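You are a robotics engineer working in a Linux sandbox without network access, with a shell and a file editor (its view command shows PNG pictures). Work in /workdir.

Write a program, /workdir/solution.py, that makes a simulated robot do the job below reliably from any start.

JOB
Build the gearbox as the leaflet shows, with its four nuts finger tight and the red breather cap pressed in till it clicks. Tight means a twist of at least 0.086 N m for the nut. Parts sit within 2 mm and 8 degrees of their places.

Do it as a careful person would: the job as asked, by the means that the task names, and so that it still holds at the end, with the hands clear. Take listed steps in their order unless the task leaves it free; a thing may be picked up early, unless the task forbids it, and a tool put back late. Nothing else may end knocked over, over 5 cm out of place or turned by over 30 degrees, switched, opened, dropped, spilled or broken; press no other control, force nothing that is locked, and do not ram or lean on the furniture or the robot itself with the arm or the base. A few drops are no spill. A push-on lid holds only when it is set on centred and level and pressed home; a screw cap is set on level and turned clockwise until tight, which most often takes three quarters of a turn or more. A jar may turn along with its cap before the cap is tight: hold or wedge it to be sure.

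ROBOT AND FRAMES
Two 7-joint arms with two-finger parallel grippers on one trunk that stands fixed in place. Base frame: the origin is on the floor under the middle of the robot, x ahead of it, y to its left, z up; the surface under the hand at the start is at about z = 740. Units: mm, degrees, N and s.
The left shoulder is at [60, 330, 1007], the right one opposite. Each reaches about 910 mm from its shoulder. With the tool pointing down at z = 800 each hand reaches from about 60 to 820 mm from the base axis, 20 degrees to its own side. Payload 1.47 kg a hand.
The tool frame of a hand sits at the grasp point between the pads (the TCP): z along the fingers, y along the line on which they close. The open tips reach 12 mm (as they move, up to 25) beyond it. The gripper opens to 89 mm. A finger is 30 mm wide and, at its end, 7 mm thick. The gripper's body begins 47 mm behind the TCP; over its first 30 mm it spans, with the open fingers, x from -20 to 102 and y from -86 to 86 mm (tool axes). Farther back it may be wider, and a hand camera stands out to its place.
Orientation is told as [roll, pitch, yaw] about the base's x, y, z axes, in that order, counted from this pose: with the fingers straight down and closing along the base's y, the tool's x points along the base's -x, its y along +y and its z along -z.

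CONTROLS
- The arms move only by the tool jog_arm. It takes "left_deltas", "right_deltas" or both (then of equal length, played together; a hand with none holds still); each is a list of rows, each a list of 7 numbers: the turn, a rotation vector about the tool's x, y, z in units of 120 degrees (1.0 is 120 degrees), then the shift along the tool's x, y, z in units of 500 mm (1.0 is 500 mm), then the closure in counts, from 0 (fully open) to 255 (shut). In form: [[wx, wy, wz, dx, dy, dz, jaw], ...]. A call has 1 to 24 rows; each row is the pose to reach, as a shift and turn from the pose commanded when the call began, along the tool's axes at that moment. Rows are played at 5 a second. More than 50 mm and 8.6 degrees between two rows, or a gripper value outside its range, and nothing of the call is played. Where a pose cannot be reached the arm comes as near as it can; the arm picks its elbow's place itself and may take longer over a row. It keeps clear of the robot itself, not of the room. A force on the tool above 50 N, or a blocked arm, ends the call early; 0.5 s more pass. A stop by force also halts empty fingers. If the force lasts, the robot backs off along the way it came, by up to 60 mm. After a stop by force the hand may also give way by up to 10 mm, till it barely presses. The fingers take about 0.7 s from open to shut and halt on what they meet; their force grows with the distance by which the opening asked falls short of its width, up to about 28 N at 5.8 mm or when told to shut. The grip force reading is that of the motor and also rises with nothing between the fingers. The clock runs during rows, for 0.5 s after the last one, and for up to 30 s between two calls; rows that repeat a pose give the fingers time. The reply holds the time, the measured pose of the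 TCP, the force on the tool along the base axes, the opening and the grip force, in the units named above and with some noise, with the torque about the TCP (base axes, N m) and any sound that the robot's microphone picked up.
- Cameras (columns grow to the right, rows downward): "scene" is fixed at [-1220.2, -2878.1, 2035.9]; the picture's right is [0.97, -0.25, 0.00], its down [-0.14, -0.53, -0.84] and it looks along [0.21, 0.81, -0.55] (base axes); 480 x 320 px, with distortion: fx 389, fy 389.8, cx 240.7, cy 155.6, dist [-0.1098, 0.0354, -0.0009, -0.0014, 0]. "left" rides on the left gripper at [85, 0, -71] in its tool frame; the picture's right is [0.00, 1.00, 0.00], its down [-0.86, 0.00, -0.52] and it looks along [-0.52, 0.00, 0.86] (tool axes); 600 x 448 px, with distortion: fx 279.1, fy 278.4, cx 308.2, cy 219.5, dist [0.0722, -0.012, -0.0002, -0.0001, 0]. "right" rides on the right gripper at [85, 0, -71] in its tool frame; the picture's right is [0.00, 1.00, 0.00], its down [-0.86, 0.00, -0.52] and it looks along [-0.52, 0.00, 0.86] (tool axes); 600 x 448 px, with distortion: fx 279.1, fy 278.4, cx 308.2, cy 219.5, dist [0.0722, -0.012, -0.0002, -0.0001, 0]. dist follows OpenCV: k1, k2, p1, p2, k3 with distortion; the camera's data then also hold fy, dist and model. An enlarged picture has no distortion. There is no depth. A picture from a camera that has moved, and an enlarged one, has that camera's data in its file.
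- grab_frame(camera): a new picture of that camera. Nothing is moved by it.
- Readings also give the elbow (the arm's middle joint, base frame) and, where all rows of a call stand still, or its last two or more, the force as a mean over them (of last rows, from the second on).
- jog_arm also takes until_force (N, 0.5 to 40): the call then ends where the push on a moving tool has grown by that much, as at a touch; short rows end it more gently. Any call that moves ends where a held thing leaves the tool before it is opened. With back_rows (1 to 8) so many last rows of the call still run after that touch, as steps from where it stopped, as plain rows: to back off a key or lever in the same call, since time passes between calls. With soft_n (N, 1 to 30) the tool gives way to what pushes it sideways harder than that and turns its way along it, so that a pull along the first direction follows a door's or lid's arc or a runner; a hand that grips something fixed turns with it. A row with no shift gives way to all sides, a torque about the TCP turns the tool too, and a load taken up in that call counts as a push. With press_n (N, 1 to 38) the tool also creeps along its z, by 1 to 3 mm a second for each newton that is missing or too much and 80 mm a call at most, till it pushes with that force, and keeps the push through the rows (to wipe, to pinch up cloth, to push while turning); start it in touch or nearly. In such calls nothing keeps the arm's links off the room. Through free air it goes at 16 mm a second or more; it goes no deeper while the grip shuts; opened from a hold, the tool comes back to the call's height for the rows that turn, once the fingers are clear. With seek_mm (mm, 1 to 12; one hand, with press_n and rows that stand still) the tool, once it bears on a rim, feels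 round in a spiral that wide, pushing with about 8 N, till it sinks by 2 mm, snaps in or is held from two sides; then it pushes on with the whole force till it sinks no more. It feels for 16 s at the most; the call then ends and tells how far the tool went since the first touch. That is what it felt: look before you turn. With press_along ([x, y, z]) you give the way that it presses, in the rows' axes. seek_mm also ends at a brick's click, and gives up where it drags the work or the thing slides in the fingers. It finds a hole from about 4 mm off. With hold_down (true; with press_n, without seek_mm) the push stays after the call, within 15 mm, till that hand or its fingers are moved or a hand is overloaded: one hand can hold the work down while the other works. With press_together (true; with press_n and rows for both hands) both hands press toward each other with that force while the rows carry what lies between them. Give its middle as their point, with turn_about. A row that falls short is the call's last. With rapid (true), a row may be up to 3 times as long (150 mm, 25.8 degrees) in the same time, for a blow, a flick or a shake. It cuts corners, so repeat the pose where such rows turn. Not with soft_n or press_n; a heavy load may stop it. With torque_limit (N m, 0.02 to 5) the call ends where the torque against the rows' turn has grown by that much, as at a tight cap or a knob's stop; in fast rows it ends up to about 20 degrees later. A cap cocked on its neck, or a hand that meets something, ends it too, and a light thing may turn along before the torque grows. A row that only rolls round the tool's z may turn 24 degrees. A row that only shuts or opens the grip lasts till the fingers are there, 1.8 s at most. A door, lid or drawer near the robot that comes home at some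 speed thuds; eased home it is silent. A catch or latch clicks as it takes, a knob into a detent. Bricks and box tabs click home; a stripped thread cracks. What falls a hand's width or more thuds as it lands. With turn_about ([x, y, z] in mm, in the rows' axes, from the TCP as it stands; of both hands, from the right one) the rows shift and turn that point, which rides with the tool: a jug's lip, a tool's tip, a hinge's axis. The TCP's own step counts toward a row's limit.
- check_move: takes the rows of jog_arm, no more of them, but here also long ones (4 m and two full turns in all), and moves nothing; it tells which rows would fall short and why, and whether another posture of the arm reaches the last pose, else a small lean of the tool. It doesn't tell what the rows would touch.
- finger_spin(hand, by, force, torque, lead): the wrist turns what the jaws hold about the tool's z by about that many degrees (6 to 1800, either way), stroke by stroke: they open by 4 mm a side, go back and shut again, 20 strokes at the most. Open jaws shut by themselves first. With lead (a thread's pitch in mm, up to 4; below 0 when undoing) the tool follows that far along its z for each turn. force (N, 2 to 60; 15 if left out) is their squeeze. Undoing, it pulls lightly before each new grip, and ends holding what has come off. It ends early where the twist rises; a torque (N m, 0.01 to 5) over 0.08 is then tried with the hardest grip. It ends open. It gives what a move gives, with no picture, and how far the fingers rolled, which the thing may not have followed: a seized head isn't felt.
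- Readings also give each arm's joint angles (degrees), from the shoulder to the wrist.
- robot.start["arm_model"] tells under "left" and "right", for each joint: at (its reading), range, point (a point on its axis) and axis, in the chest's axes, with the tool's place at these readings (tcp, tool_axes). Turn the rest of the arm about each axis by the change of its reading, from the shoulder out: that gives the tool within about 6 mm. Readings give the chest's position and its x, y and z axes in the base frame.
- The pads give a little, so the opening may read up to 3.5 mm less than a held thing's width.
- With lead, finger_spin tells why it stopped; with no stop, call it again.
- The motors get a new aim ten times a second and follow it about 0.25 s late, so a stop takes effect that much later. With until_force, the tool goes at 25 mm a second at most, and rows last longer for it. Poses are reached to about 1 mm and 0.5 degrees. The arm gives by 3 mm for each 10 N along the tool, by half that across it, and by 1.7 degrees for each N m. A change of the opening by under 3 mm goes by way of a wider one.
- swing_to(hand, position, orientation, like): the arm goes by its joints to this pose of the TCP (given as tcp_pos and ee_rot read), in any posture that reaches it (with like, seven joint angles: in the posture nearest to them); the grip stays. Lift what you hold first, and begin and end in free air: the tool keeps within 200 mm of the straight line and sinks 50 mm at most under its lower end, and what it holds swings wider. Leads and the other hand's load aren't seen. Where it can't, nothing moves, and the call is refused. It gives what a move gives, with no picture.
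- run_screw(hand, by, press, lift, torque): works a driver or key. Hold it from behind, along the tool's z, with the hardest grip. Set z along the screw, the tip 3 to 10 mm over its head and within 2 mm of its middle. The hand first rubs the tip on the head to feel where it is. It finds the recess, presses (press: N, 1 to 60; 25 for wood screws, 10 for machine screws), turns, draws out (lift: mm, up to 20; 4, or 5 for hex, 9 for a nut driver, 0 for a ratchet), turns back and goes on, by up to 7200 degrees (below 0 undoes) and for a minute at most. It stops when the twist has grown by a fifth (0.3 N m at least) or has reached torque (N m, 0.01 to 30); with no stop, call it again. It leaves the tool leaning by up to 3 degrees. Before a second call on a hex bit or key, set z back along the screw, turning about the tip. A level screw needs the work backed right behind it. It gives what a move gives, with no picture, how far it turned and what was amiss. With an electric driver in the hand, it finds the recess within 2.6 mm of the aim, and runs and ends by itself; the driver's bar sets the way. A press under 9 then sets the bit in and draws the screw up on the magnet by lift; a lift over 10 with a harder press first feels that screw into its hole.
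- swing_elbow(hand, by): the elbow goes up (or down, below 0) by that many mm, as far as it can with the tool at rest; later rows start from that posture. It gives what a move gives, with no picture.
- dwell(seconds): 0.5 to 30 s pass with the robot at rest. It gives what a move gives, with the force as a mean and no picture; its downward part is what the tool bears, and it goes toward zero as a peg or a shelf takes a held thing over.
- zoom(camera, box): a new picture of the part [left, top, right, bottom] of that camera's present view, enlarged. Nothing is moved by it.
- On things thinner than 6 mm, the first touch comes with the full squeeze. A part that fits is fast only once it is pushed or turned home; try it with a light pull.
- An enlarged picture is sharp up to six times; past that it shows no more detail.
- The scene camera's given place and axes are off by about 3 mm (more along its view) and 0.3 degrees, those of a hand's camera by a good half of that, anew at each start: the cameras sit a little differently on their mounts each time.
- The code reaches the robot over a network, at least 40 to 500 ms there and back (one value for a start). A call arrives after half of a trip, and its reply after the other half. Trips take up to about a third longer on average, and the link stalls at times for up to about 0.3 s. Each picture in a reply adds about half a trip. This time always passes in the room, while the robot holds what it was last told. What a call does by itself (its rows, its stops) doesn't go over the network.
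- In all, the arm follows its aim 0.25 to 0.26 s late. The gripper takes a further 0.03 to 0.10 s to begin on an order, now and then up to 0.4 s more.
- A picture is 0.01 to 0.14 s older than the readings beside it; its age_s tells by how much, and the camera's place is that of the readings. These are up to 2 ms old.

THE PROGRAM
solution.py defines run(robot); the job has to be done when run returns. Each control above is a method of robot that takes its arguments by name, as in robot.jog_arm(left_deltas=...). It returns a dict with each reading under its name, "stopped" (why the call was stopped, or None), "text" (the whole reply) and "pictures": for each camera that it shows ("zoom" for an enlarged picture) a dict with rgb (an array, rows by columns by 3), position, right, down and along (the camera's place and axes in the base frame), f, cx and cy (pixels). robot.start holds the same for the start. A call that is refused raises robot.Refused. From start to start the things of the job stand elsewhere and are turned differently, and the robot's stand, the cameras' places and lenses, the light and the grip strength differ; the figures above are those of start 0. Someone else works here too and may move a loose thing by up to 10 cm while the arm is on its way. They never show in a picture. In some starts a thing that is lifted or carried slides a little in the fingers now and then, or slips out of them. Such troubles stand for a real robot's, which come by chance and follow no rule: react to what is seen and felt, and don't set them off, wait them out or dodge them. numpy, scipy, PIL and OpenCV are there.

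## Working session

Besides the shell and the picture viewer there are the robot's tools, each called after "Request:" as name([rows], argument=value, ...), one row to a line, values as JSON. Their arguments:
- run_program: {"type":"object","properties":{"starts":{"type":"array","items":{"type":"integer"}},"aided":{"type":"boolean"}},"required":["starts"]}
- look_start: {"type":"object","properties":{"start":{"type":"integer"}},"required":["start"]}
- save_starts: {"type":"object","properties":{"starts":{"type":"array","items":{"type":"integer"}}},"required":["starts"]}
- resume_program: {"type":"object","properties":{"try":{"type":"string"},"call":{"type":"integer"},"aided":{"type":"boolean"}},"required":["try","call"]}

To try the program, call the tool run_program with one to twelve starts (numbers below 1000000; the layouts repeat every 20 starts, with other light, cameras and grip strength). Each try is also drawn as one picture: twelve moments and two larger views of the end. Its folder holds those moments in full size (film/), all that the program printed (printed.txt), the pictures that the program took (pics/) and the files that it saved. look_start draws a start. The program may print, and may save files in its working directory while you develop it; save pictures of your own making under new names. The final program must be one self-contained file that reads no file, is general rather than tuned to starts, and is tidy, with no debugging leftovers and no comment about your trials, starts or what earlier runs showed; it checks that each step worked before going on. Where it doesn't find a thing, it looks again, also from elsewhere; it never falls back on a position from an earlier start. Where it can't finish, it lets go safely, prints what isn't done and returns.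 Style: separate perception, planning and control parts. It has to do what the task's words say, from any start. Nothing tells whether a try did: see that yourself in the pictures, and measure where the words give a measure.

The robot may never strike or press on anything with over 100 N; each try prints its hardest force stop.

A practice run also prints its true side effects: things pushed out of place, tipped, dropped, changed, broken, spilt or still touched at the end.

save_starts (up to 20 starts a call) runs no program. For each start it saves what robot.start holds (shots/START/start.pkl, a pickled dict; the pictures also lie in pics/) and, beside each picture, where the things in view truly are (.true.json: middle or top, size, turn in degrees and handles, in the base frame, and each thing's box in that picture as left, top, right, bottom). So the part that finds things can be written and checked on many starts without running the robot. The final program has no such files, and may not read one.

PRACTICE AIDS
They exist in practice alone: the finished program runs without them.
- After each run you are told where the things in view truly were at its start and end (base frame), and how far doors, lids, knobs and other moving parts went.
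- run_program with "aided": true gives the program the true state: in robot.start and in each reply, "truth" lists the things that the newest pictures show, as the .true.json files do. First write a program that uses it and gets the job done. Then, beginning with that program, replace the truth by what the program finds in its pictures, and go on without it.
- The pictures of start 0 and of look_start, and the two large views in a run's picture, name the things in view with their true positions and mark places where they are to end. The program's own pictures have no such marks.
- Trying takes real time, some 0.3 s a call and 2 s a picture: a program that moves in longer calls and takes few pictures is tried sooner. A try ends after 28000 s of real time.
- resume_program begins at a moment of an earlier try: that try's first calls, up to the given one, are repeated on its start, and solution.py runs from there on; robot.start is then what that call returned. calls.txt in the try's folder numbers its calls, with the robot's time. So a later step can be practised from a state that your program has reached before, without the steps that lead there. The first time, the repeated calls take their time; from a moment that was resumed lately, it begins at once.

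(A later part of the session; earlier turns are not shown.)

Request:
run_program(starts=[54,55,56,58,59,48,40,44,57,42,50,52], aided=true)

```text
start 54: the program ran to its end; ended at 1572 s after 831 calls; force stops 0; side effects: none; picture: runs/018_start54/film.png
truly, at the start (base frame, mm): ball bearing middle [481.0, -436.0, 744.0], turned -139.0 degrees; ball bearing middle [657.0, -371.0, 744.0], turned -68.0 degrees; ball bearing middle [357.0, -230.0, 744.0], turned -20.0 degrees; ball bearing middle [557.0, -444.0, 744.0], turned 168.0 degrees; ball bearing middle [629.0, -286.0, 744.0], turned -42.0 degrees; ball bearing middle [354.0, -487.0, 744.0], turned 61.0 degrees; pinion shaft middle [397.0, -7.0, 782.0], turned 19.0 degrees; short shaft middle [362.0, 71.0, 779.0], turned -90.0 degrees; long shaft middle [363.0, 236.0, 787.0], turned -90.0 degrees; large gear middle [473.0, -279.0, 750.0], turned -19.0 degrees; small gear middle [438.0, -369.0, 750.0], turned 141.0 degrees; large gear middle [746.0, -457.0, 750.0], turned -79.0 degrees; gearbox cover middle [535.0, 256.0, 763.0], turned -88.0 degrees; nut middle [406.0, -275.0, 746.0], turned -147.0 degrees; nut middle [601.0, -490.0, 746.0], turned 93.0 degrees; nut middle [660.0, -151.0, 746.0], turned 142.0 degrees
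truly, at the end (base frame, mm): ball bearing middle [499.0, -136.0, 808.0], turned 128.0 degrees; gearbox cover middle [499.0, -100.0, 790.0], turned -90.0 degrees; nut middle [467.0, -168.0, 810.0], turned -90.0 degrees; nut middle [601.0, -490.0, 746.0], turned 93.0 degrees; shaft block middle [362.0, 153.0, 746.0], turned -90.0 degrees; gear case middle [500.0, -100.0, 777.0], turned -90.0 degrees
long shaft: let fall
small gear: the small gear slipped out of the fingers
small gear: the small gear slipped out of the fingers
breather cap: the fingers missed the breather cap
breather cap: let fall
nut 1: let fall

start 55: the program ran to its end; ended at 3244 s after 1209 calls; force stops 0; side effects: none; picture: runs/018_start55/film.png
truly, at the start (base frame, mm): ball bearing middle [588.0, -499.0, 744.0], turned -75.0 degrees; ball bearing middle [449.0, -41.0, 744.0], turned -54.0 degrees; ball bearing middle [422.0, -242.0, 744.0], turned 107.0 degrees; ball bearing middle [602.0, -253.0, 744.0], turned -39.0 degrees; ball bearing middle [453.0, -104.0, 744.0], turned -20.0 degrees; ball bearing middle [496.0, -411.0, 744.0], turned -137.0 degrees; pinion shaft middle [485.0, 82.0, 782.0], turned -117.0 degrees; short shaft middle [508.0, 160.0, 779.0], turned -90.0 degrees; long shaft middle [507.0, 325.0, 787.0], turned -90.0 degrees; large gear middle [752.0, -14.0, 750.0], turned -113.0 degrees; small gear middle [682.0, -284.0, 750.0], turned 46.0 degrees; large gear middle [626.0, -383.0, 750.0], turned 160.0 degrees; gearbox cover middle [678.0, 280.0, 763.0], turned 95.0 degrees; nut middle [541.0, -192.0, 746.0], turned -163.0 degrees; nut middle [724.0, -180.0, 746.0], turned -143.0 degrees; nut middle [685.0, -225.0, 746.0],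 turned 116.0 degrees
truly, at the end (base frame, mm): ball bearing middle [588.0, -499.0, 744.0], turned -75.0 degrees; ball bearing middle [600.0, -86.0, 751.0], turned -10.0 degrees; ball bearing middle [496.0, -411.0, 744.0], turned -137.0 degrees; pinion shaft middle [601.0, -2.0, 789.0], turned -65.0 degrees; short shaft middle [600.0, -45.0, 781.0], turned -90.0 degrees; long shaft middle [600.0, -86.0, 789.0], turned -149.0 degrees; large gear middle [600.0, -45.0, 767.0], turned -90.0 degrees; small gear middle [627.0, -91.0, 762.0], turned 67.0 degrees; large gear middle [626.0, -383.0, 750.0], turned 160.0 degrees; gearbox cover middle [678.0, 280.0, 763.0], turned 95.0 degrees; shaft block middle [507.0, 242.0, 746.0], turned -89.0 degrees
short shaft: let fall
small gear: let fall
small gear: no small gear is within reach
small gear: no small gear is within reach
small gear: the fingers missed the small gear
small gear: no small gear is within reach
FAILED small gear

start 56: the program ran to its end; ended at 1589 s after 788 calls; force stops 0; side effects: none; picture: runs/018_start56/film.png
truly, at the start (base frame, mm): ball bearing middle [343.0, -500.0, 744.0], turned 10.0 degrees; ball bearing middle [499.0, -496.0, 744.0], turned 16.0 degrees; ball bearing middle [372.0, -423.0, 744.0], turned -174.0 degrees; ball bearing middle [348.0, -558.0, 744.0], turned -110.0 degrees; ball bearing middle [406.0, -267.0, 744.0], turned 60.0 degrees; ball bearing middle [724.0, -479.0, 744.0], turned 138.0 degrees; pinion shaft middle [271.0, 106.0, 782.0], turned 130.0 degrees; short shaft middle [335.0, 89.0, 779.0], turned -92.0 degrees; long shaft middle [342.0, 254.0, 787.0], turned -92.0 degrees; large gear middle [520.0, -267.0, 750.0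], turned -45.0 degrees; small gear middle [359.0, -336.0, 750.0], turned 23.0 degrees; large gear middle [506.0, -405.0, 750.0], turned -1.0 degrees; gearbox cover middle [495.0, 231.0, 763.0], turned -19.0 degrees; nut middle [334.0, -124.0, 746.0], turned 7.0 degrees; nut middle [343.0, -80.0, 746.0], turned 108.0 degrees; nut middle [562.0, -471.0, 746.0], turned 72.0 degrees
truly, at the end (base frame, mm): ball bearing middle [343.0, -500.0, 744.0], turned 10.0 degrees; ball bearing middle [450.0, -136.0, 751.0], turned 93.0 degrees; ball bearing middle [348.0, -558.0, 744.0], turned -110.0 degrees; ball bearing middle [724.0, -479.0, 744.0], turned 138.0 degrees; pinion shaft middle [450.0, -52.0, 789.0], turned -168.0 degrees; short shaft middle [450.0, -94.0, 781.0], turned 91.0 degrees; long shaft middle [450.0, -136.0, 789.0], turned -148.0 degrees; large gear middle [450.0, -95.0, 767.0], turned -89.0 degrees; small gear middle [424.0, -139.0, 765.0], turned 95.0 degrees; large gear middle [506.0, -405.0, 750.0], turned -1.0 degrees; gearbox cover middle [498.0, 229.0, 764.0], turned -19.0 degrees; nut middle [562.0, -471.0, 746.0], turned 72.0 degrees; nut middle [270.0, -366.0, 746.0], turned 96.0 degrees; shaft block middle [339.0, 171.0, 746.0], turned -92.0 degrees; gear case middle [450.0, -100.0, 778.0], turned -90.0 degrees
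short shaft: let fall
short shaft: the fingers met something on the way to the short shaft
short shaft: the fingers missed the short shaft
small gear: let fall
small gear: no small gear is within reach
small gear: no small gear is within reach
small gear: no small gear is within reach
small gear: no small gear is within reach
FAILED small gear

start 58: the program ran to its end; ended at 2711 s after 1133 calls; force stops 0; side effects: none; picture: runs/018_start58/film.png
truly, at the start (base frame, mm): ball bearing middle [639.0, 112.0, 744.0], turned 175.0 degrees; ball bearing middle [445.0, -110.0, 744.0], turned -173.0 degrees; ball bearing middle [321.0, -189.0, 744.0], turned -19.0 degrees; ball bearing middle [395.0, -282.0, 744.0], turned -170.0 degrees; ball bearing middle [390.0, 139.0, 744.0], turned 136.0 degrees; ball bearing middle [456.0, -38.0, 744.0], turned 88.0 degrees; pinion shaft middle [463.0, 420.0, 782.0], turned -49.0 degrees; short shaft middle [361.0, 270.0, 779.0], turned -94.0 degrees; long shaft middle [371.0, 435.0, 787.0], turned -94.0 degrees; large gear middle [399.0, 28.0, 750.0], turned 94.0 degrees; small gear middle [580.0, -86.0, 750.0], turned -21.0 degrees; large gear middle [560.0, -295.0, 750.0], turned 81.0 degrees; gearbox cover middle [584.0, 345.0, 763.0], turned -1.0 degrees; nut middle [519.0, -42.0, 746.0], turned 76.0 degrees; nut middle [626.0, -226.0, 746.0], turned -76.0 degrees; nut middle [487.0, -225.0, 746.0], turned 18.0 degrees
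truly, at the end (base frame, mm): ball bearing middle [500.0, 148.0, 751.0], turned 82.0 degrees; pinion shaft middle [500.0, 148.0, 789.0], turned -13.0 degrees; short shaft middle [500.0, 106.0, 781.0], turned -149.0 degrees; long shaft middle [500.0, 64.0, 789.0], turned -145.0 degrees; large gear middle [501.0, 106.0, 767.0], turned 92.0 degrees; small gear middle [501.0, 106.0, 788.0], turned -26.0 degrees; large gear middle [500.0, 64.0, 788.0], turned 96.0 degrees; gearbox cover middle [588.0, 342.0, 764.0], turned -1.0 degrees; nut middle [519.0, -42.0, 746.0], turned 76.0 degrees; breather cap middle [483.0, 261.0, 751.0], turned -1.0 degrees; shaft block middle [366.0, 352.0, 746.0], turned -94.0 degrees; gear case middle [500.0, 100.0, 777.0], turned -90.0 degrees
middle large gear: let fall
small gear: let fall
output large gear: the large gear slipped out of the fingers
cover: let fall
cover: no cover is in sight
cover: no cover is in sight
cover: no cover is in sight
cover: no cover is in sight
FAILED cover

start 59: the program ran to its end; ended at 2476 s after 1237 calls; force stops 0; side effects: none; picture: runs/018_start59/film.png
truly, at the start (base frame, mm): ball bearing middle [553.0, -265.0, 744.0], turned -157.0 degrees; ball bearing middle [332.0, -163.0, 744.0], turned -36.0 degrees; ball bearing middle [294.0, -80.0, 744.0], turned -63.0 degrees; ball bearing middle [594.0, -397.0, 744.0], turned 67.0 degrees; ball bearing middle [411.0, 43.0, 744.0], turned 52.0 degrees; ball bearing middle [306.0, -305.0, 744.0], turned 18.0 degrees; pinion shaft middle [399.0, 105.0, 782.0], turned -46.0 degrees; short shaft middle [323.0, 63.0, 779.0], turned -87.0 degrees; long shaft middle [313.0, 228.0, 787.0], turned -87.0 degrees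; large gear middle [558.0, -136.0, 750.0], turned -9.0 degrees; small gear middle [465.0, -356.0, 750.0], turned -61.0 degrees; large gear middle [447.0, -451.0, 750.0], turned 11.0 degrees; gearbox cover middle [509.0, 111.0, 763.0], turned 90.0 degrees; nut middle [524.0, -392.0, 746.0], turned 47.0 degrees; nut middle [401.0, -268.0, 746.0], turned 55.0 degrees; nut middle [274.0, -419.0, 746.0], turned 86.0 degrees
truly, at the end (base frame, mm): gearbox cover middle [449.0, -101.0, 790.0], turned -90.0 degrees; nut middle [524.0, -392.0, 746.0], turned 47.0 degrees; nut middle [416.0, -169.0, 810.0], turned 88.0 degrees; nut middle [274.0, -419.0, 746.0], turned 86.0 degrees; nut middle [331.0, -438.0, 746.0], turned 119.0 degrees; shaft block middle [318.0, 146.0, 746.0], turned -87.0 degrees; gear case middle [449.0, -101.0, 777.0], turned -90.0 degrees
lower middle bearing: the fingers missed the ball bearing
short shaft: let fall
long shaft: let fall
long shaft: the fingers met something on the way to the long shaft
long shaft: the fingers met something on the way to the long shaft
long shaft: no hand can bring the long shaft to the case
breather cap: let fall
nut 1: let fall

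start 48: the program ran to its end; ended at 2517 s after 1159 calls; force stops 0; side effects: none; picture: runs/018_start48/film.png
truly, at the start (base frame, mm): ball bearing middle [485.0, -238.0, 744.0], turned -58.0 degrees; ball bearing middle [314.0, -24.0, 744.0], turned 129.0 degrees; ball bearing middle [399.0, -74.0, 744.0], turned -89.0 degrees; ball bearing middle [613.0, -501.0, 744.0], turned -78.0 degrees; ball bearing middle [664.0, -397.0, 744.0], turned 90.0 degrees; ball bearing middle [650.0, -293.0, 744.0], turned -30.0 degrees; pinion shaft middle [302.0, 275.0, 782.0], turned -3.0 degrees; short shaft middle [372.0, 99.0, 779.0], turned -93.0 degrees; long shaft middle [381.0, 264.0, 787.0], turned -93.0 degrees; large gear middle [360.0, -316.0, 750.0], turned 172.0 degrees; small gear middle [629.0, -82.0, 750.0], turned -82.0 degrees; large gear middle [423.0, -422.0, 750.0], turned 86.0 degrees; gearbox cover middle [530.0, 229.0, 763.0], turned 114.0 degrees; nut middle [591.0, -159.0, 746.0], turned -6.0 degrees; nut middle [587.0, 113.0, 746.0], turned 72.0 degrees; nut middle [524.0, -285.0, 746.0], turned -81.0 degrees
truly, at the end (base frame, mm): ball bearing middle [500.0, -86.0, 750.0], turned -35.0 degrees; ball bearing middle [500.0, -2.0, 751.0], turned -32.0 degrees; ball bearing middle [613.0, -501.0, 744.0], turned -78.0 degrees; ball bearing middle [664.0, -397.0, 744.0], turned 90.0 degrees; pinion shaft middle [500.0, -2.0, 789.0], turned 141.0 degrees; short shaft middle [499.0, -44.0, 781.0], turned -146.0 degrees; long shaft middle [500.0, -87.0, 789.0], turned -149.0 degrees; large gear middle [500.0, -44.0, 767.0], turned 154.0 degrees; small gear middle [500.0, -44.0, 788.0], turned -85.0 degrees;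 large gear middle [500.0, -87.0, 788.0], turned 151.0 degrees; gearbox cover middle [529.0, 229.0, 764.0], turned 113.0 degrees; nut middle [591.0, -159.0, 746.0], turned -6.0 degrees; nut middle [587.0, 113.0, 746.0], turned 72.0 degrees; nut middle [601.0, -214.0, 746.0], turned 131.0 degrees; breather cap middle [582.0, -31.0, 751.0], turned -176.0 degrees; shaft block middle [376.0, 181.0, 746.0], turned -93.0 degrees
pinion shaft: let fall
short shaft: let fall
middle large gear: let fall
cover: the cover slipped out of the fingers
cover: no cover is in sight
cover: no cover is in sight
cover: no cover is in sight
cover: no cover is in sight
FAILED cover

start 40: the program ran to its end; ended at 2669 s after 1082 calls; force stops 0; side effects: wg input on the floor; picture: runs/018_start40/film.png
truly, at the start (base frame, mm): ball bearing middle [647.0, -216.0, 744.0], turned 9.0 degrees; ball bearing middle [632.0, -80.0, 744.0], turned -167.0 degrees; ball bearing middle [459.0, -100.0, 744.0], turned -138.0 degrees; ball bearing middle [570.0, -125.0, 744.0], turned -53.0 degrees; ball bearing middle [588.0, -420.0, 744.0], turned -32.0 degrees; ball bearing middle [481.0, -191.0, 744.0], turned -95.0 degrees; pinion shaft middle [361.0, 238.0, 782.0], turned 67.0 degrees; short shaft middle [433.0, 145.0, 779.0], turned -94.0 degrees; long shaft middle [446.0, 310.0, 787.0], turned -94.0 degrees; large gear middle [785.0, -308.0, 750.0], turned 35.0 degrees; small gear middle [690.0, -6.0, 750.0], turned 174.0 degrees; large gear middle [531.0, -333.0, 750.0], turned 146.0 degrees; gearbox cover middle [657.0, 401.0, 763.0], turned -110.0 degrees; nut middle [429.0, 73.0, 746.0], turned -173.0 degrees; nut middle [640.0, 9.0, 746.0], turned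 50.0 degrees; nut middle [444.0, -243.0, 746.0], turned -89.0 degrees
truly, at the end (base frame, mm): ball bearing middle [550.0, 98.0, 751.0], turned -165.0 degrees; ball bearing middle [588.0, -420.0, 744.0], turned -32.0 degrees; short shaft middle [433.0, 145.0, 779.0], turned -94.0 degrees; long shaft middle [446.0, 310.0, 787.0], turned -94.0 degrees; large gear middle [785.0, -308.0, 750.0], turned 35.0 degrees; large gear middle [531.0, -333.0, 750.0], turned 146.0 degrees; gearbox cover middle [657.0, 401.0, 763.0], turned -110.0 degrees; nut middle [379.0, -331.0, 746.0], turned -11.0 degrees; shaft block middle [439.0, 228.0, 746.0], turned -94.0 degrees
lower input bearing: let fall
pinion shaft: let fall
pinion shaft: no pinion shaft is in sight
pinion shaft: no pinion shaft is in sight
pinion shaft: no pinion shaft is in sight
pinion shaft: no pinion shaft is in sight
FAILED pinion shaft

start 44: the program ran to its end; ended at 2783 s after 1131 calls; force stops 0; side effects: none; picture: runs/018_start44/film.png
truly, at the start (base frame, mm): ball bearing middle [346.0, -49.0, 744.0], turned -104.0 degrees; ball bearing middle [372.0, 106.0, 744.0], turned -108.0 degrees; ball bearing middle [478.0, -141.0, 744.0], turned -78.0 degrees; ball bearing middle [398.0, -67.0, 744.0], turned -15.0 degrees; ball bearing middle [413.0, -138.0, 744.0], turned -125.0 degrees; ball bearing middle [704.0, -268.0, 744.0], turned 84.0 degrees; pinion shaft middle [596.0, 171.0, 782.0], turned 166.0 degrees; short shaft middle [324.0, 237.0, 779.0], turned -92.0 degrees; long shaft middle [330.0, 402.0, 787.0], turned -92.0 degrees; large gear middle [382.0, -241.0, 750.0], turned 7.0 degrees; small gear middle [300.0, 5.0, 750.0], turned 28.0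 degrees; large gear middle [518.0, -352.0, 750.0], turned 126.0 degrees; gearbox cover middle [580.0, 314.0, 763.0], turned -174.0 degrees; nut middle [652.0, -360.0, 746.0], turned -166.0 degrees; nut middle [657.0, -319.0, 746.0], turned 25.0 degrees; nut middle [466.0, -247.0, 746.0], turned -160.0 degrees
truly, at the end (base frame, mm): ball bearing middle [346.0, -49.0, 744.0], turned -104.0 degrees; ball bearing middle [500.0, 98.0, 751.0], turned -104.0 degrees; pinion shaft middle [500.0, 98.0, 789.0], turned -39.0 degrees; short shaft middle [500.0, 56.0, 781.0], turned -89.0 degrees; long shaft middle [500.0, 14.0, 789.0], turned -151.0 degrees; large gear middle [500.0, 56.0, 767.0], turned 91.0 degrees; small gear middle [501.0, 56.0, 788.0], turned 34.0 degrees; large gear middle [500.0, 14.0, 788.0], turned -153.0 degrees; gearbox cover middle [589.0, 317.0, 764.0], turned -180.0 degrees; nut middle [652.0, -360.0, 746.0], turned -166.0 degrees; nut middle [657.0, -319.0, 746.0], turned 25.0 degrees; breather cap middle [403.0, 203.0, 751.0], turned 75.0 degrees; shaft block middle [327.0, 319.0, 746.0], turned -92.0 degrees
lower middle bearing: the ball bearing slipped out of the fingers
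pinion shaft: let fall
cover: let fall
cover: no cover is in sight
cover: no cover is in sight
cover: no cover is in sight
cover: no cover is in sight
FAILED cover

start 57: the program ran to its end; ended at 1075 s after 552 calls; force stops 0; side effects: none; picture: runs/018_start57/film.png
truly, at the start (base frame, mm): ball bearing middle [633.0, -152.0, 744.0], turned 80.0 degrees; ball bearing middle [586.0, -266.0, 744.0], turned 171.0 degrees; ball bearing middle [833.0, -180.0, 744.0], turned 171.0 degrees; ball bearing middle [439.0, -190.0, 744.0], turned 74.0 degrees; ball bearing middle [483.0, 120.0, 744.0], turned -126.0 degrees; ball bearing middle [454.0, 50.0, 744.0], turned 78.0 degrees; pinion shaft middle [507.0, 178.0, 782.0], turned -104.0 degrees; short shaft middle [458.0, 317.0, 779.0], turned -122.0 degrees; long shaft middle [547.0, 456.0, 787.0], turned -122.0 degrees; large gear middle [794.0, -265.0, 750.0], turned 26.0 degrees; small gear middle [577.0, -114.0, 750.0], turned 34.0 degrees; large gear middle [697.0, -283.0, 750.0], turned 49.0 degrees; gearbox cover middle [658.0, 441.0, 763.0], turned -83.0 degrees; nut middle [522.0, -95.0, 746.0], turned 164.0 degrees; nut middle [529.0, -134.0, 746.0], turned -19.0 degrees; nut middle [488.0, -206.0, 746.0], turned 122.0 degrees
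truly, at the end (base frame, mm): ball bearing middle [600.0, 148.0, 751.0], turned -141.0 degrees; ball bearing middle [600.0, 106.0, 751.0], turned 72.0 degrees; pinion shaft middle [600.0, 148.0, 789.0], turned -67.0 degrees; short shaft middle [572.0, 129.0, 754.0], turned 162.0 degrees; long shaft middle [547.0, 456.0, 787.0], turned -123.0 degrees; large gear middle [794.0, -265.0, 750.0], turned 26.0 degrees; large gear middle [697.0, -283.0, 750.0], turned 49.0 degrees; gearbox cover middle [658.0, 441.0, 763.0], turned -83.0 degrees; breather cap middle [416.0, 134.0, 751.0], turned 150.0 degrees; shaft block middle [502.0, 387.0, 746.0], turned -123.0 degrees
lower output bearing: the fingers missed the ball bearing
short shaft: let fall
short shaft: no short shaft is within reach
short shaft: the short shaft is no longer where it was
short shaft: the short shaft is no longer where it was
short shaft: the short shaft is no longer where it was
FAILED short shaft

start 42: the program ran to its end; ended at 1733 s after 911 calls; force stops 0; side effects: none; picture: runs/018_start42/film.png
truly, at the start (base frame, mm): ball bearing middle [444.0, -163.0, 744.0], turned 49.0 degrees; ball bearing middle [614.0, -159.0, 744.0], turned -123.0 degrees; ball bearing middle [440.0, -89.0, 744.0], turned -134.0 degrees; ball bearing middle [692.0, -124.0, 744.0], turned 175.0 degrees; ball bearing middle [680.0, -406.0, 744.0], turned 53.0 degrees; ball bearing middle [640.0, -79.0, 744.0], turned 87.0 degrees; pinion shaft middle [434.0, 145.0, 782.0], turned -179.0 degrees; short shaft middle [414.0, 207.0, 779.0], turned -80.0 degrees; long shaft middle [385.0, 370.0, 787.0], turned -80.0 degrees; large gear middle [415.0, 22.0, 750.0], turned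 -58.0 degrees; small gear middle [606.0, -324.0, 750.0], turned 125.0 degrees; large gear middle [425.0, -330.0, 750.0], turned -45.0 degrees; gearbox cover middle [604.0, 250.0, 763.0], turned 155.0 degrees; nut middle [630.0, -246.0, 746.0], turned 60.0 degrees; nut middle [684.0, -353.0, 746.0], turned 139.0 degrees; nut middle [521.0, -365.0, 746.0], turned 99.0 degrees
truly, at the end (base frame, mm): gearbox cover middle [551.0, 1.0, 790.0], turned -90.0 degrees; nut middle [521.0, -365.0, 746.0], turned 99.0 degrees; nut middle [518.0, -68.0, 810.0], turned -33.0 degrees; shaft block middle [399.0, 288.0, 746.0], turned -80.0 degrees
pinion shaft: let fall
output large gear: let fall
breather cap: let fall
breather cap: no hand can bring the breather cap to the case
breather cap: no hand can bring the breather cap to the case

start 50: the program ran to its end; ended at 3088 s after 1449 calls; force stops 0; side effects: none; picture: runs/018_start50/film.png
truly, at the start (base frame, mm): ball bearing middle [548.0, -225.0, 744.0], turned -84.0 degrees; ball bearing middle [333.0, -93.0, 744.0], turned 11.0 degrees; ball bearing middle [354.0, -180.0, 744.0], turned -9.0 degrees; ball bearing middle [331.0, -263.0, 744.0], turned 167.0 degrees; ball bearing middle [461.0, -282.0, 744.0], turned -4.0 degrees; pinion shaft middle [370.0, 403.0, 782.0], turned -180.0 degrees; short shaft middle [311.0, 259.0, 779.0], turned -83.0 degrees; long shaft middle [290.0, 422.0, 787.0], turned -83.0 degrees; large gear middle [432.0, -135.0, 750.0], turned 44.0 degrees; small gear middle [342.0, -319.0, 750.0], turned -137.0 degrees; large gear middle [608.0, -358.0, 750.0], turned 47.0 degrees; gearbox cover middle [458.0, 248.0, 763.0], turned 45.0 degrees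; nut middle [487.0, -47.0, 746.0], turned -152.0 degrees; leaflet middle [704.0, 119.0, 873.0], turned -92.0 degrees; gear case middle [400.0, 50.0, 778.0], turned -90.0 degrees; shaft block middle [301.0, 341.0, 746.0], turned -83.0 degrees
truly, at the end (base frame, mm): ball bearing middle [400.0, 97.0, 809.0], turned -36.0 degrees; pinion shaft middle [400.0, 98.0, 790.0], turned -167.0 degrees; gearbox cover middle [401.0, 49.0, 790.0], turned -90.0 degrees; breather cap middle [327.0, -130.0, 748.0], turned 29.0 degrees; shaft block middle [301.0, 340.0, 746.0], turned -82.0 degrees
lower output bearing: let fall
pinion shaft: let fall
long shaft: let fall
small gear: let fall
cover: let fall
cover: the cover is no longer where it was
breather cap: let fall
breather cap: no hand can bring the breather cap to the case
breather cap: no hand can bring the breather cap to the case
breather cap: no hand can bring the breather cap to the case
breather cap: no hand can bring the breather cap to the case
FAILED breather cap

start 52: the program ran to its end; ended at 1030 s after 491 calls; force stops 0; side effects: none; picture: runs/018_start52/film.png
truly, at the start (base frame, mm): ball bearing middle [416.0, -58.0, 744.0], turned 112.0 degrees; ball bearing middle [384.0, -440.0, 744.0], turned -106.0 degrees; ball bearing middle [661.0, -148.0, 744.0], turned 164.0 degrees; ball bearing middle [493.0, -483.0, 744.0], turned -28.0 degrees; ball bearing middle [438.0, 53.0, 744.0], turned -160.0 degrees; ball bearing middle [611.0, -412.0, 744.0], turned 80.0 degrees; pinion shaft middle [598.0, 378.0, 782.0], turned -156.0 degrees; short shaft middle [470.0, 113.0, 779.0], turned -92.0 degrees; long shaft middle [476.0, 278.0, 787.0], turned -92.0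 degrees; large gear middle [400.0, -130.0, 750.0], turned -94.0 degrees; small gear middle [413.0, -243.0, 750.0], turned 101.0 degrees; large gear middle [532.0, -334.0, 750.0], turned 110.0 degrees; gearbox cover middle [608.0, 204.0, 763.0], turned 80.0 degrees; nut middle [659.0, 69.0, 746.0], turned 79.0 degrees; nut middle [613.0, -228.0, 746.0], turned 36.0 degrees; nut middle [671.0, -210.0, 746.0], turned 130.0 degrees
truly, at the end (base frame, mm): ball bearing middle [550.0, -44.0, 751.0], turned 123.0 degrees; ball bearing middle [384.0, -440.0, 744.0], turned -106.0 degrees; ball bearing middle [550.0, -86.0, 751.0], turned -144.0 degrees; ball bearing middle [493.0, -483.0, 744.0], turned -28.0 degrees; ball bearing middle [550.0, -2.0, 751.0], turned -161.0 degrees; ball bearing middle [611.0, -412.0, 744.0], turned 80.0 degrees; pinion shaft middle [521.0, -48.0, 758.0], turned -8.0 degrees; short shaft middle [470.0, 113.0, 779.0], turned -92.0 degrees; long shaft middle [476.0, 278.0, 787.0], turned -92.0 degrees; large gear middle [400.0, -130.0, 750.0], turned -94.0 degrees; large gear middle [532.0, -334.0, 750.0], turned 110.0 degrees; gearbox cover middle [608.0, 204.0, 763.0], turned 80.0 degrees; nut middle [486.0, -401.0, 746.0], turned 102.0 degrees; breather cap middle [703.0, 305.0, 751.0], turned 58.0 degrees; shaft block middle [473.0, 196.0, 746.0], turned -92.0 degrees
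pinion shaft: the pinion shaft slipped out of the fingers
pinion shaft: let fall
pinion shaft: no pinion shaft is within reach
pinion shaft: no pinion shaft is within reach
pinion shaft: no pinion shaft is within reach
FAILED pinion shaft
```

```bash
cd /workdir; for s in 48 58 44; do echo == $s; grep -E "SETBACK|SURVEYED|study|closer|RELAY|DROP|leads" runs/018_start$s/log.txt | grep -A9 -m1 "SETBACK cover" | cut -c1-200; done; grep -n "def room_at" -A8 src/*.py
```

```text
== 48
[477 917s w1464 c157] SETBACK cover the cover slipped out of the fingers
[522 989s w1594 c171] leads ['cover'] [[515.0, 303.0, 755.0], [508.0, 255.0, 755.0], [484.0, 249.0, 755.0], [530.0, 302.0, 755.0], [463.0, 273.0, 755.0], [490.0, 318.0, 755.0], [542.0, 208.0, 755.0], 
[528 1002s w1629 c178] study cover [515.43 303.32 755.  ] [530.05 229.3  763.57] 0.3 fit 0.42
[534 1020s w1650 c180] study cover [508.04 254.79 755.  ] [529.87 229.01 763.74] 0.22 fit 0.65
[540 1034s w1683 c186] study cover [586.99 112.85 752.  ] fit 0.0
[546 1052s w1713 c190] study cover [380.14 231.13 753.  ] fit 0.0
[552 1067s w1735 c194] study cover [374.03 131.31 753.  ] fit 0.0
[558 1081s w1767 c201] study cover [463.17 272.92 755.  ] [530.12 229.05 763.53] 0.32 fit 0.42
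[564 1099s w1791 c204] study cover [542.3  208.41 755.  ] [529.83 228.88 763.26] 0.32 fit 0.8
[570 1112s w1827 c211] study cover [584.58 159.35 755.  ] [529.91 228.78 763.04] 0.45 fit 0.5
== 58
[458 978s w1542 c166] SETBACK cover let fall
[502 1061s w1685 c180] leads ['cover'] [[592.0, 346.0, 755.0], [541.0, 375.0, 755.0], [552.0, 335.0, 755.0], [517.0, 381.0, 755.0], [608.0, 377.0, 755.0], [667.0, 378.0, 755.0], [515.0, 308.0, 755.0],
[508 1074s w1699 c182] study cover [591.81 345.76 755.  ] [588.25 342.67 763.3 ] 0.13 fit 0.66
[514 1088s w1731 c189] study cover [540.63 374.68 755.  ] [587.99 342.36 763.93] 0.22 fit 0.56
[520 1108s w1759 c193] study cover [483.4  260.65 762.  ] fit 0.0
[526 1124s w1793 c201] study cover [500.12 150.22 775.  ] [499.81 100.53 783.71] 2.79 fit 0.14
[532 1144s w1826 c205] study cover [369.21 401.89 753.  ] fit 0.0
[538 1160s w1841 c207] study cover [551.83 335.03 755.  ] [588.05 342.83 763.38] 0.12 fit 0.66
[544 1175s w1871 c215] study cover [608.1  377.39 755.  ] [588.33 342.85 762.9 ] 0.37 fit 0.52
[550 1194s w1906 c222] study cover [666.56 378.23 755.  ] [588.12 342.22 763.72] 0.35 fit 0.34
== 44
[415 904s w1341 c129] SETBACK cover let fall
[462 998s w1488 c141] leads ['cover'] [[512.0, 346.0, 755.0], [517.0, 280.0, 755.0], [594.0, 315.0, 755.0], [536.0, 342.0, 755.0], [663.0, 350.0, 755.0], [571.0, 279.0, 755.0], [663.0, 277.0, 755.0], 
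[468 1010s w1514 c147] study cover [511.53 346.09 755.  ] [589.29 316.42 763.14] 0.25 fit 0.39
[474 1028s w1546 c152] study cover [517.36 279.51 755.  ] [589.35 316.41 763.31] 0.29 fit 0.44
[480 1046s w1570 c154] study cover [586.5 315.8 755. ] [589.42 316.36 763.41] 0.07 fit 0.79
[486 1060s w1595 c158] study cover [402.95 202.29 762.  ] fit 0.0
[492 1077s w1637 c166] study cover [500.37  99.69 775.01] [501.4   49.88 798.73] 1.19 fit 0.14
[498 1097s w1666 c170] study cover [329.22 369.01 753.  ] fit 0.0
[504 1113s w1694 c177] study cover [662.57 350.34 755.  ] [589.41 316.39 763.51] 0.22 fit 0.51
[510 1132s w1720 c179] study cover [571.34 278.87 755.  ] [589.49 316.34 763.52] 0.08 fit 0.7
src/b_parts.py:282:def room_at(points, solids):
src/b_parts.py-283-    """How far points are from the bench top and from the nearest of the solids."""
src/b_parts.py-284-    return np.min([points[:, 2] - BENCH_HEIGHT] + [solid.distance(points) for solid in solids], 0)
src/b_parts.py-285-
src/b_parts.py-286-
src/b_parts.py-287-def finger_solids(opening):
src/b_parts.py-288-    """The pads, their backings and their links, in the tool frame."""
src/b_parts.py-289-    tip, gap = tip_reach(opening), opening / 2
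src/b_parts.py-290-    return [solid for side in (-1, 1) for solid in (
```

```bash
cd /workdir && cat src/b_parts.py
```

```text
@dataclass
class Solid:
    """A box with rounded upright corners about the origin of a frame; also serves as cylinder."""
    placed: np.ndarray
    half: np.ndarray
    rounding: float = 0.0

    def moved(self, by):
        return Solid(by @ self.placed, self.half, self.rounding)

    def distance(self, points):
        beyond = np.abs((points - self.placed[:3, 3]) @ self.placed[:3, :3]) - self.half
        x, y, z = beyond[..., 0] + self.rounding, beyond[..., 1] + self.rounding, beyond[..., 2]
        level = (np.hypot(np.maximum(x, 0), np.maximum(y, 0))
                 + np.minimum(np.maximum(x, y), 0) - self.rounding)
        return (np.hypot(np.maximum(level, 0), np.maximum(z, 0))
                + np.minimum(np.maximum(level, z), 0))

    def hull(self, margin):
        around = spokes(np.arange(15, 360, 30))
        rim = np.sign(around) * (self.half - self.rounding) + around * (self.rounding + margin)
        return apply(self.placed, np.vstack([rim - UP * self.half, rim + UP * self.half]))

    def skin(self, spacing):
        """Points all over the surface of the box round this solid."""
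        ticks = [np.linspace(-1, 1, int(np.ceil(2 * half / spacing)) + 1) for half in self.half]
        grid = np.stack(np.meshgrid(*ticks), -1).reshape(-1, 3)
        return apply(self.placed, grid[np.abs(grid).max(axis=1) == 1] * self.half)


def box(half_x, half_y, bottom, top, centre=(0, 0), rounding=0.0):
    return Solid(frame((*centre, (bottom + top) / 2)),
                 np.array([half_x, half_y, (top - bottom) / 2]), rounding)


def cylinder(radius, bottom, top, centre=(0, 0)):
    return box(radius, radius, bottom, top, centre, radius)


# An edge is a row of six numbers: a point and the direction in which the edge runs there.

def circle(radius, height, centre=(0, 0), count=48):
    outward = spokes(np.arange(count) * 360 / count)
    return np.hstack([outward * radius + [*centre, height], np.cross(UP, outward)])


def line(start, end, count):
    start, end = np.asarray(start, float), np.asarray(end, float)
    points = start + np.outer(np.arange(1, count + 1) / (count + 1), end - start)
    return np.hstack([points, np.tile(unit(end - start), (count, 1))])


def polygon(corners, count):
    return np.vstack([line(a, b, count) for a, b in zip(corners, np.roll(corners, -1, axis=0))])


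def rectangle(half_x, half_y, height, centre=(0, 0), count=16):
    signs = np.array([[1, 1, 0], [-1, 1, 0], [-1, -1, 0], [1, -1, 0]])
    return polygon(signs * [half_x, half_y, 0] + [*centre, height], count)


def hexagon(radius, height, count=8):
    return polygon(spokes(np.arange(0, 360, 60)) * radius + UP * height, count)


def ribs(number, radius, bottom, top, count):
    return np.vstack([line(corner + UP * bottom, corner + UP * top, count)
                      for corner in spokes(np.arange(number) * 360 / number) * radius])


def teeth(number, root, tip, height, phase):
    knee = tip - 1.9
    tooth = np.vstack([line((a, side * wide, height), (b, side * narrow, height), 1)
                       for side in (-1, 1)
                       for a, wide, b, narrow in ((root, 1.1, knee, 1.1), (knee, 1.1, tip, 0.4))])
    gap = moved_edges(circle(root, height, count=1), frame(yaw=180 / number))
    return np.vstack([moved_edges(np.vstack([tooth, gap]), frame(yaw=(k + phase) * 360 / number))
                      for k in range(number)])


def moved_edges(edges, by):
    return np.hstack([apply(by, edges[:, :3]), edges[:, 3:] @ by[:3, :3].T])


@dataclass(eq=False)
class Kind:
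    """What a sort of thing looks like and how it is held, about the middle of its foot."""
    name: str
    edges: list
    solids: list
    level: float                # the height of its most telling edges
    period: float = 0.0         # the turn after which it fits again; 0 where it is round
    look_period: float = 0.0    # the turn after which it looks the same again
    flanks: tuple = ()          # radius, bottom and top of the cylinders whose outline shows
    bores: tuple = ()           # the radii of the rings that stand out on both of its faces
    colour: str = None          # None for bare steel
    reversible: bool = False    # whether it is the same upside down
    grip_width: float = 0.0
    grip_height: float = 0.0    # where the fingertips end
    handles: tuple = ()         # width, bottom and top of the stretches that can be pinched
    righting: float = 0.0       # the lean from which it surely settles onto its foot

    @property
    def height(self):
        return max(solid.placed[2, 3] + solid.half[2] for solid in self.solids)

    @property
    def radius(self):
        return max(max(solid.half[:2]) for solid in self.solids)

    @property
    def extent(self):
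        """How far it reaches from its middle."""
        return float(np.hypot(self.radius, self.height / 2))


# The case and the cover have their y axis along the shafts, toward the yellow mark.
BENCH_HEIGHT = 740.0
SEATS = ((0.0, 48.0), (0.0, 6.0), (0.0, -36.0))
STUDS = ((-33.0, -68.0), (33.0, 68.0), (33.0, -68.0), (-33.0, 68.0))
BREATHER_HOLE = (31.0, -15.0)
CASE_FLOOR, CASE_RINGS, CASE_RIM, STUD_TOP = 6.7, 11.0, 26.0, 75.0
COVER_PLATE, COVER_SEAT, COVER_RINGS = 37.8, 38.3, 47.1
SHAFT_COLLAR, HEXAGON_TOP, SHAFT_SHOULDER = 8.0, 49.5, 55.2
TOOTH_HEIGHT, GEAR_HEIGHT = 12.0, 20.5
THREAD_PITCH, THREAD_START = 1.25, 71.8
CAP_STEM = 7.0


def seat_rings(height):
    return [circle(radius, height, seat) for seat in SEATS for radius in (16.25, 18.65)]


def shaft(name, length, collar_top, edges, solids=(), flanks=(), **others):
    """A shaft with a journal at either end, and with what is special about it."""
    rims = ((3.3, 0), (4.7, 1.5), (8.3, SHAFT_COLLAR), (8.3, collar_top), (5.7, SHAFT_SHOULDER),
            (4.7, length - 1.5), (3.3, length))
    return Kind(
        name, [circle(radius, height, count=int(6 * radius)) for radius, height in rims] + edges,
        [cylinder(3.3, 0, length), cylinder(4.7, 1.5, length - 1.5), *solids,
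         cylinder(8.3, SHAFT_COLLAR, collar_top), cylinder(5.8, collar_top, SHAFT_SHOULDER)],
        flanks=((4.7, 1.5, length - 1.5), (8.3, SHAFT_COLLAR, collar_top), *flanks),
        grip_width=11.8, grip_height=34.0, handles=((11.8, 32.0, SHAFT_SHOULDER),), **others)


def hexagon_shaft(name, length, collar_top):
    return shaft(name, length, collar_top,
                 [hexagon(6.8, collar_top, 6), hexagon(6.8, HEXAGON_TOP, 6),
                  ribs(6, 6.8, collar_top, HEXAGON_TOP, 14)],
                 level=HEXAGON_TOP, period=60, look_period=60)


def gear(name, colour, number, root, tip, phase):
    return Kind(
        name,
        [hexagon(7.7, GEAR_HEIGHT, 12), hexagon(7.7, 0, 12), circle(11.0, GEAR_HEIGHT),
         teeth(number, root, tip, TOOTH_HEIGHT, phase), teeth(number, root, tip, 0, phase)],
        [cylinder(tip, 0, TOOTH_HEIGHT), cylinder(11.0, TOOTH_HEIGHT - 1, GEAR_HEIGHT)],
        level=GEAR_HEIGHT, period=60, look_period=180, bores=(7.0,), colour=colour,
        grip_width=22.0, grip_height=13.5, righting=35,
        handles=((22.0, TOOTH_HEIGHT, GEAR_HEIGHT), (2 * tip, 0, TOOTH_HEIGHT)))


BEARING = Kind(
    "ball bearing",
    [circle(radius, face) for radius in (5.75, 7.05, 8.45, 11.6, 13.0, 14.2) for face in (0, 9.0)],
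    [cylinder(15.0, 0, 9.0)], level=9.0, bores=(7.8, 12.2), colour="blue", reversible=True,
    grip_width=30.0, grip_height=3.0, handles=((30.0, 0.5, 8.5),), righting=45)
PINION_SHAFT = shaft(
    "pinion shaft", 85.0, 10.0, [teeth(14, 11.3, 15.6, face, 0) for face in (10.0, 22.0)],
    [cylinder(15.6, 10.0, 22.0)], [(5.8, 22.0, SHAFT_SHOULDER)], level=22.0, look_period=360 / 14)
SHORT_SHAFT = hexagon_shaft("short shaft", 69.0, 10.0)
LONG_SHAFT = hexagon_shaft("long shaft", 85.0, 30.5)
SHAFTS = (PINION_SHAFT, SHORT_SHAFT, LONG_SHAFT)
LARGE_GEAR = gear("large gear", "yellow", 28, 25.4, 29.8, 0.5)
SMALL_GEAR = gear("small gear", "black", 14, 11.3, 15.6, 0)
TEETH = {PINION_SHAFT: (14, 0.0), SMALL_GEAR: (14, 0.0), LARGE_GEAR: (28, 0.5)}  # number, phase
NUT = Kind(
    "nut", [hexagon(7.45, 11.5), hexagon(7.45, 0.5), ribs(6, 7.45, 0.5, 11.5, 6),
            circle(4.3, 11.7, count=36), circle(4.3, 0.3, count=36)],
    [cylinder(6.5, 0, 12.0)], level=11.5, period=60, look_period=60, bores=(4.0,), reversible=True,
    grip_width=13.0, grip_height=4.0, handles=((14.0, 0.5, 11.5),), righting=30)
CAP = Kind(
    "breather cap", [circle(6.5, 22.0), circle(8.0, 20.1), circle(8.0, CAP_STEM),
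                     circle(3.2, 0, count=20), circle(4.3, 1.2, count=24)],
    [cylinder(8.0, CAP_STEM, 20.1), cylinder(6.5, 19.6, 22.0), cylinder(4.3, 0.3, 8.0)],
    level=22.0, flanks=((8.0, CAP_STEM, 20.1), (4.3, 1.2, CAP_STEM)), colour="red",
    grip_width=16.0, grip_height=12.0, handles=((16.0, CAP_STEM, 20.1),), righting=10)
COVER = Kind(
    "cover",
    seat_rings(COVER_RINGS) + [rectangle(20.3, 3.4, COVER_PLATE, (0, 73.9), 10)]
    + [circle(5.0, COVER_PLATE, hole, 20) for hole in (*STUDS, BREATHER_HOLE)],
    [box(45, 80, 0, COVER_PLATE, rounding=8)]
    + [cylinder(18.65, COVER_PLATE, COVER_RINGS, seat) for seat in SEATS],
    level=COVER_RINGS, period=360, look_period=360, grip_width=37.3, grip_height=39.5,
    handles=((37.3, COVER_PLATE, COVER_RINGS),))
BOSS = Kind("boss of the cover", [], [cylinder(18.65, 0, 4)], level=4, bores=(16.25,),
            reversible=True, grip_width=60.0)
CASE = Kind(
    "gear case", seat_rings(CASE_RINGS) + [rectangle(30.2, 3.0, CASE_FLOOR, (0, 89.2), 8)]
    + [circle(2.8, STUD_TOP, stud, 16) for stud in STUDS]
    + [polygon([(x, y, CASE_RIM - 0.4) for x, y in (
        (41, 50), (13, 75), (-13, 75), (-41, 50), (-41, -50), (-13, -75), (13, -75), (41, -50))], 10)],
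    [box(55, 95, 0, CASE_FLOOR, rounding=8)]
    + [box(2.2, 80, 0, CASE_RIM, (x, 0)) for x in (-42.8, 42.8)]
    + [box(45, 2.2, 0, CASE_RIM, (0, y)) for y in (-77.8, 77.8)]
    + [box(15, 7, 0, CASE_RIM).moved(frame((31.7 * x, 67.7 * y, 0), -41.8 * x * y))
       for x, y in np.sign(STUDS)]
    + [cylinder(3.8, 0, STUD_TOP, stud) for stud in STUDS],
    level=CASE_RINGS, look_period=360)
BLOCK = Kind(
    "shaft block",
    [rectangle(25, 105, 13.0, count=30)] + [circle(5.5, 13.0, (0, y), 20) for y in (-27.5, 27.5)],
    [box(25, 105, 0, 13.0)], level=13.0, look_period=180)
BLOCK_SOCKETS = [(0.0, y, 5.0) for y in (-82.5, 82.5, -27.5, 27.5)]
LEAFLET = Kind(
    "leaflet", [line((0, -212, 0), (0, 212, 0), 200)],
    [box(3, 215, 0, 310, (3, 0)).moved(frame(pitch=30)), box(40, 215, 0, 200, (155, 0)),
     box(70, 215, 0, 95, (125, 0))], level=0.0)
BACK_OF_BENCH = Kind("back of the bench", [], [box(40, 650, 0, 200, (405, 0))], level=0.0)


@dataclass(eq=False)
class Slot:
    """A place in the gearbox: its point in the case, and heights of the part's foot."""
    name: str
    kind: Kind
    point: tuple
    home: float
    entry: float                # where the part first meets the gearbox on its way down
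    ring: float = None          # the top of a bearing's seat
    shaft: "Slot" = None        # the shaft that a gear goes onto
    mate: "Slot" = None         # the gear that it meshes with


def leaflet_steps():
    """The slots of the gearbox in the order in which the leaflet fills them."""
    names = ("input", "middle", "output")
    tops = [CASE_FLOOR + kind.height for kind in SHAFTS]
    pinion, short, long = (Slot(kind.name, kind, seat, CASE_FLOOR, CASE_FLOOR + BEARING.height)
                           for kind, seat in zip(SHAFTS, SEATS))
    low, high, plate = CASE_FLOOR + 10, CASE_FLOOR + 10 + GEAR_HEIGHT, CASE_RIM + COVER_PLATE
    small = Slot("small gear", SMALL_GEAR, SEATS[1], high, tops[1], shaft=short)
    return [
        *(Slot(f"lower {name} bearing", BEARING, seat, CASE_FLOOR, CASE_RINGS, CASE_RINGS)
          for name, seat in zip(names, SEATS)),
        pinion, short, long,
        Slot("middle large gear", LARGE_GEAR, SEATS[1], low, tops[1], shaft=short, mate=pinion),
        small,
        Slot("output large gear", LARGE_GEAR, SEATS[2], high, tops[2], shaft=long, mate=small),
        Slot("cover", COVER, (0, 0), CASE_RIM, STUD_TOP),
        *(Slot(f"upper {name} bearing", BEARING, seat, CASE_RIM + COVER_SEAT, top,
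               CASE_RIM + COVER_RINGS) for name, seat, top in zip(names, SEATS, tops)),
        *(Slot(f"nut {k + 1}", NUT, stud, plate, STUD_TOP) for k, stud in enumerate(STUDS)),
        Slot("breather cap", CAP, BREATHER_HOLE, plate - CAP_STEM, plate)]


@dataclass(eq=False)
class Thing:
    kind: Kind
    placed: np.ndarray
    certainty: float = 1.0

    @property
    def position(self):
        return self.placed[:3, 3]

    @property
    def middle(self):
        return apply(self.placed, UP * self.kind.height / 2)

    @property
    def solids(self):
        return [solid.moved(self.placed) for solid in self.kind.solids]


def solids_of(things):
    return [solid for thing in things for solid in thing.solids]


def room_at(points, solids):
    """How far points are from the bench top and from the nearest of the solids."""
    return np.min([points[:, 2] - BENCH_HEIGHT] + [solid.distance(points) for solid in solids], 0)


def finger_solids(opening):
    """The pads, their backings and their links, in the tool frame."""
    tip, gap = tip_reach(opening), opening / 2
    return [solid for side in (-1, 1) for solid in (
        box(15, 3.5, tip - 39, tip, (0, side * (gap + 3.5))),
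        box(9, 3.5, tip - 39, tip - 8, (0, side * (gap + 10.5))),
        box(14, 15, tip - 62, tip - 37, (0, side * (gap + 17))))]


def body_solids(opening):
    """The knuckles, the gripper's body, its camera and the wrist, in the tool frame."""
    return [
        box(14, opening / 2 + 42, -85, -44), box(26, 44, -80, -46), box(42, 52, -230, -77),
        box(58, 18, -120, -75), box(18, 18, -100, -53, (86, 0)), box(20, 8, -120, -75, (55, 0)),
        box(55, 125, -300, -190)]
```

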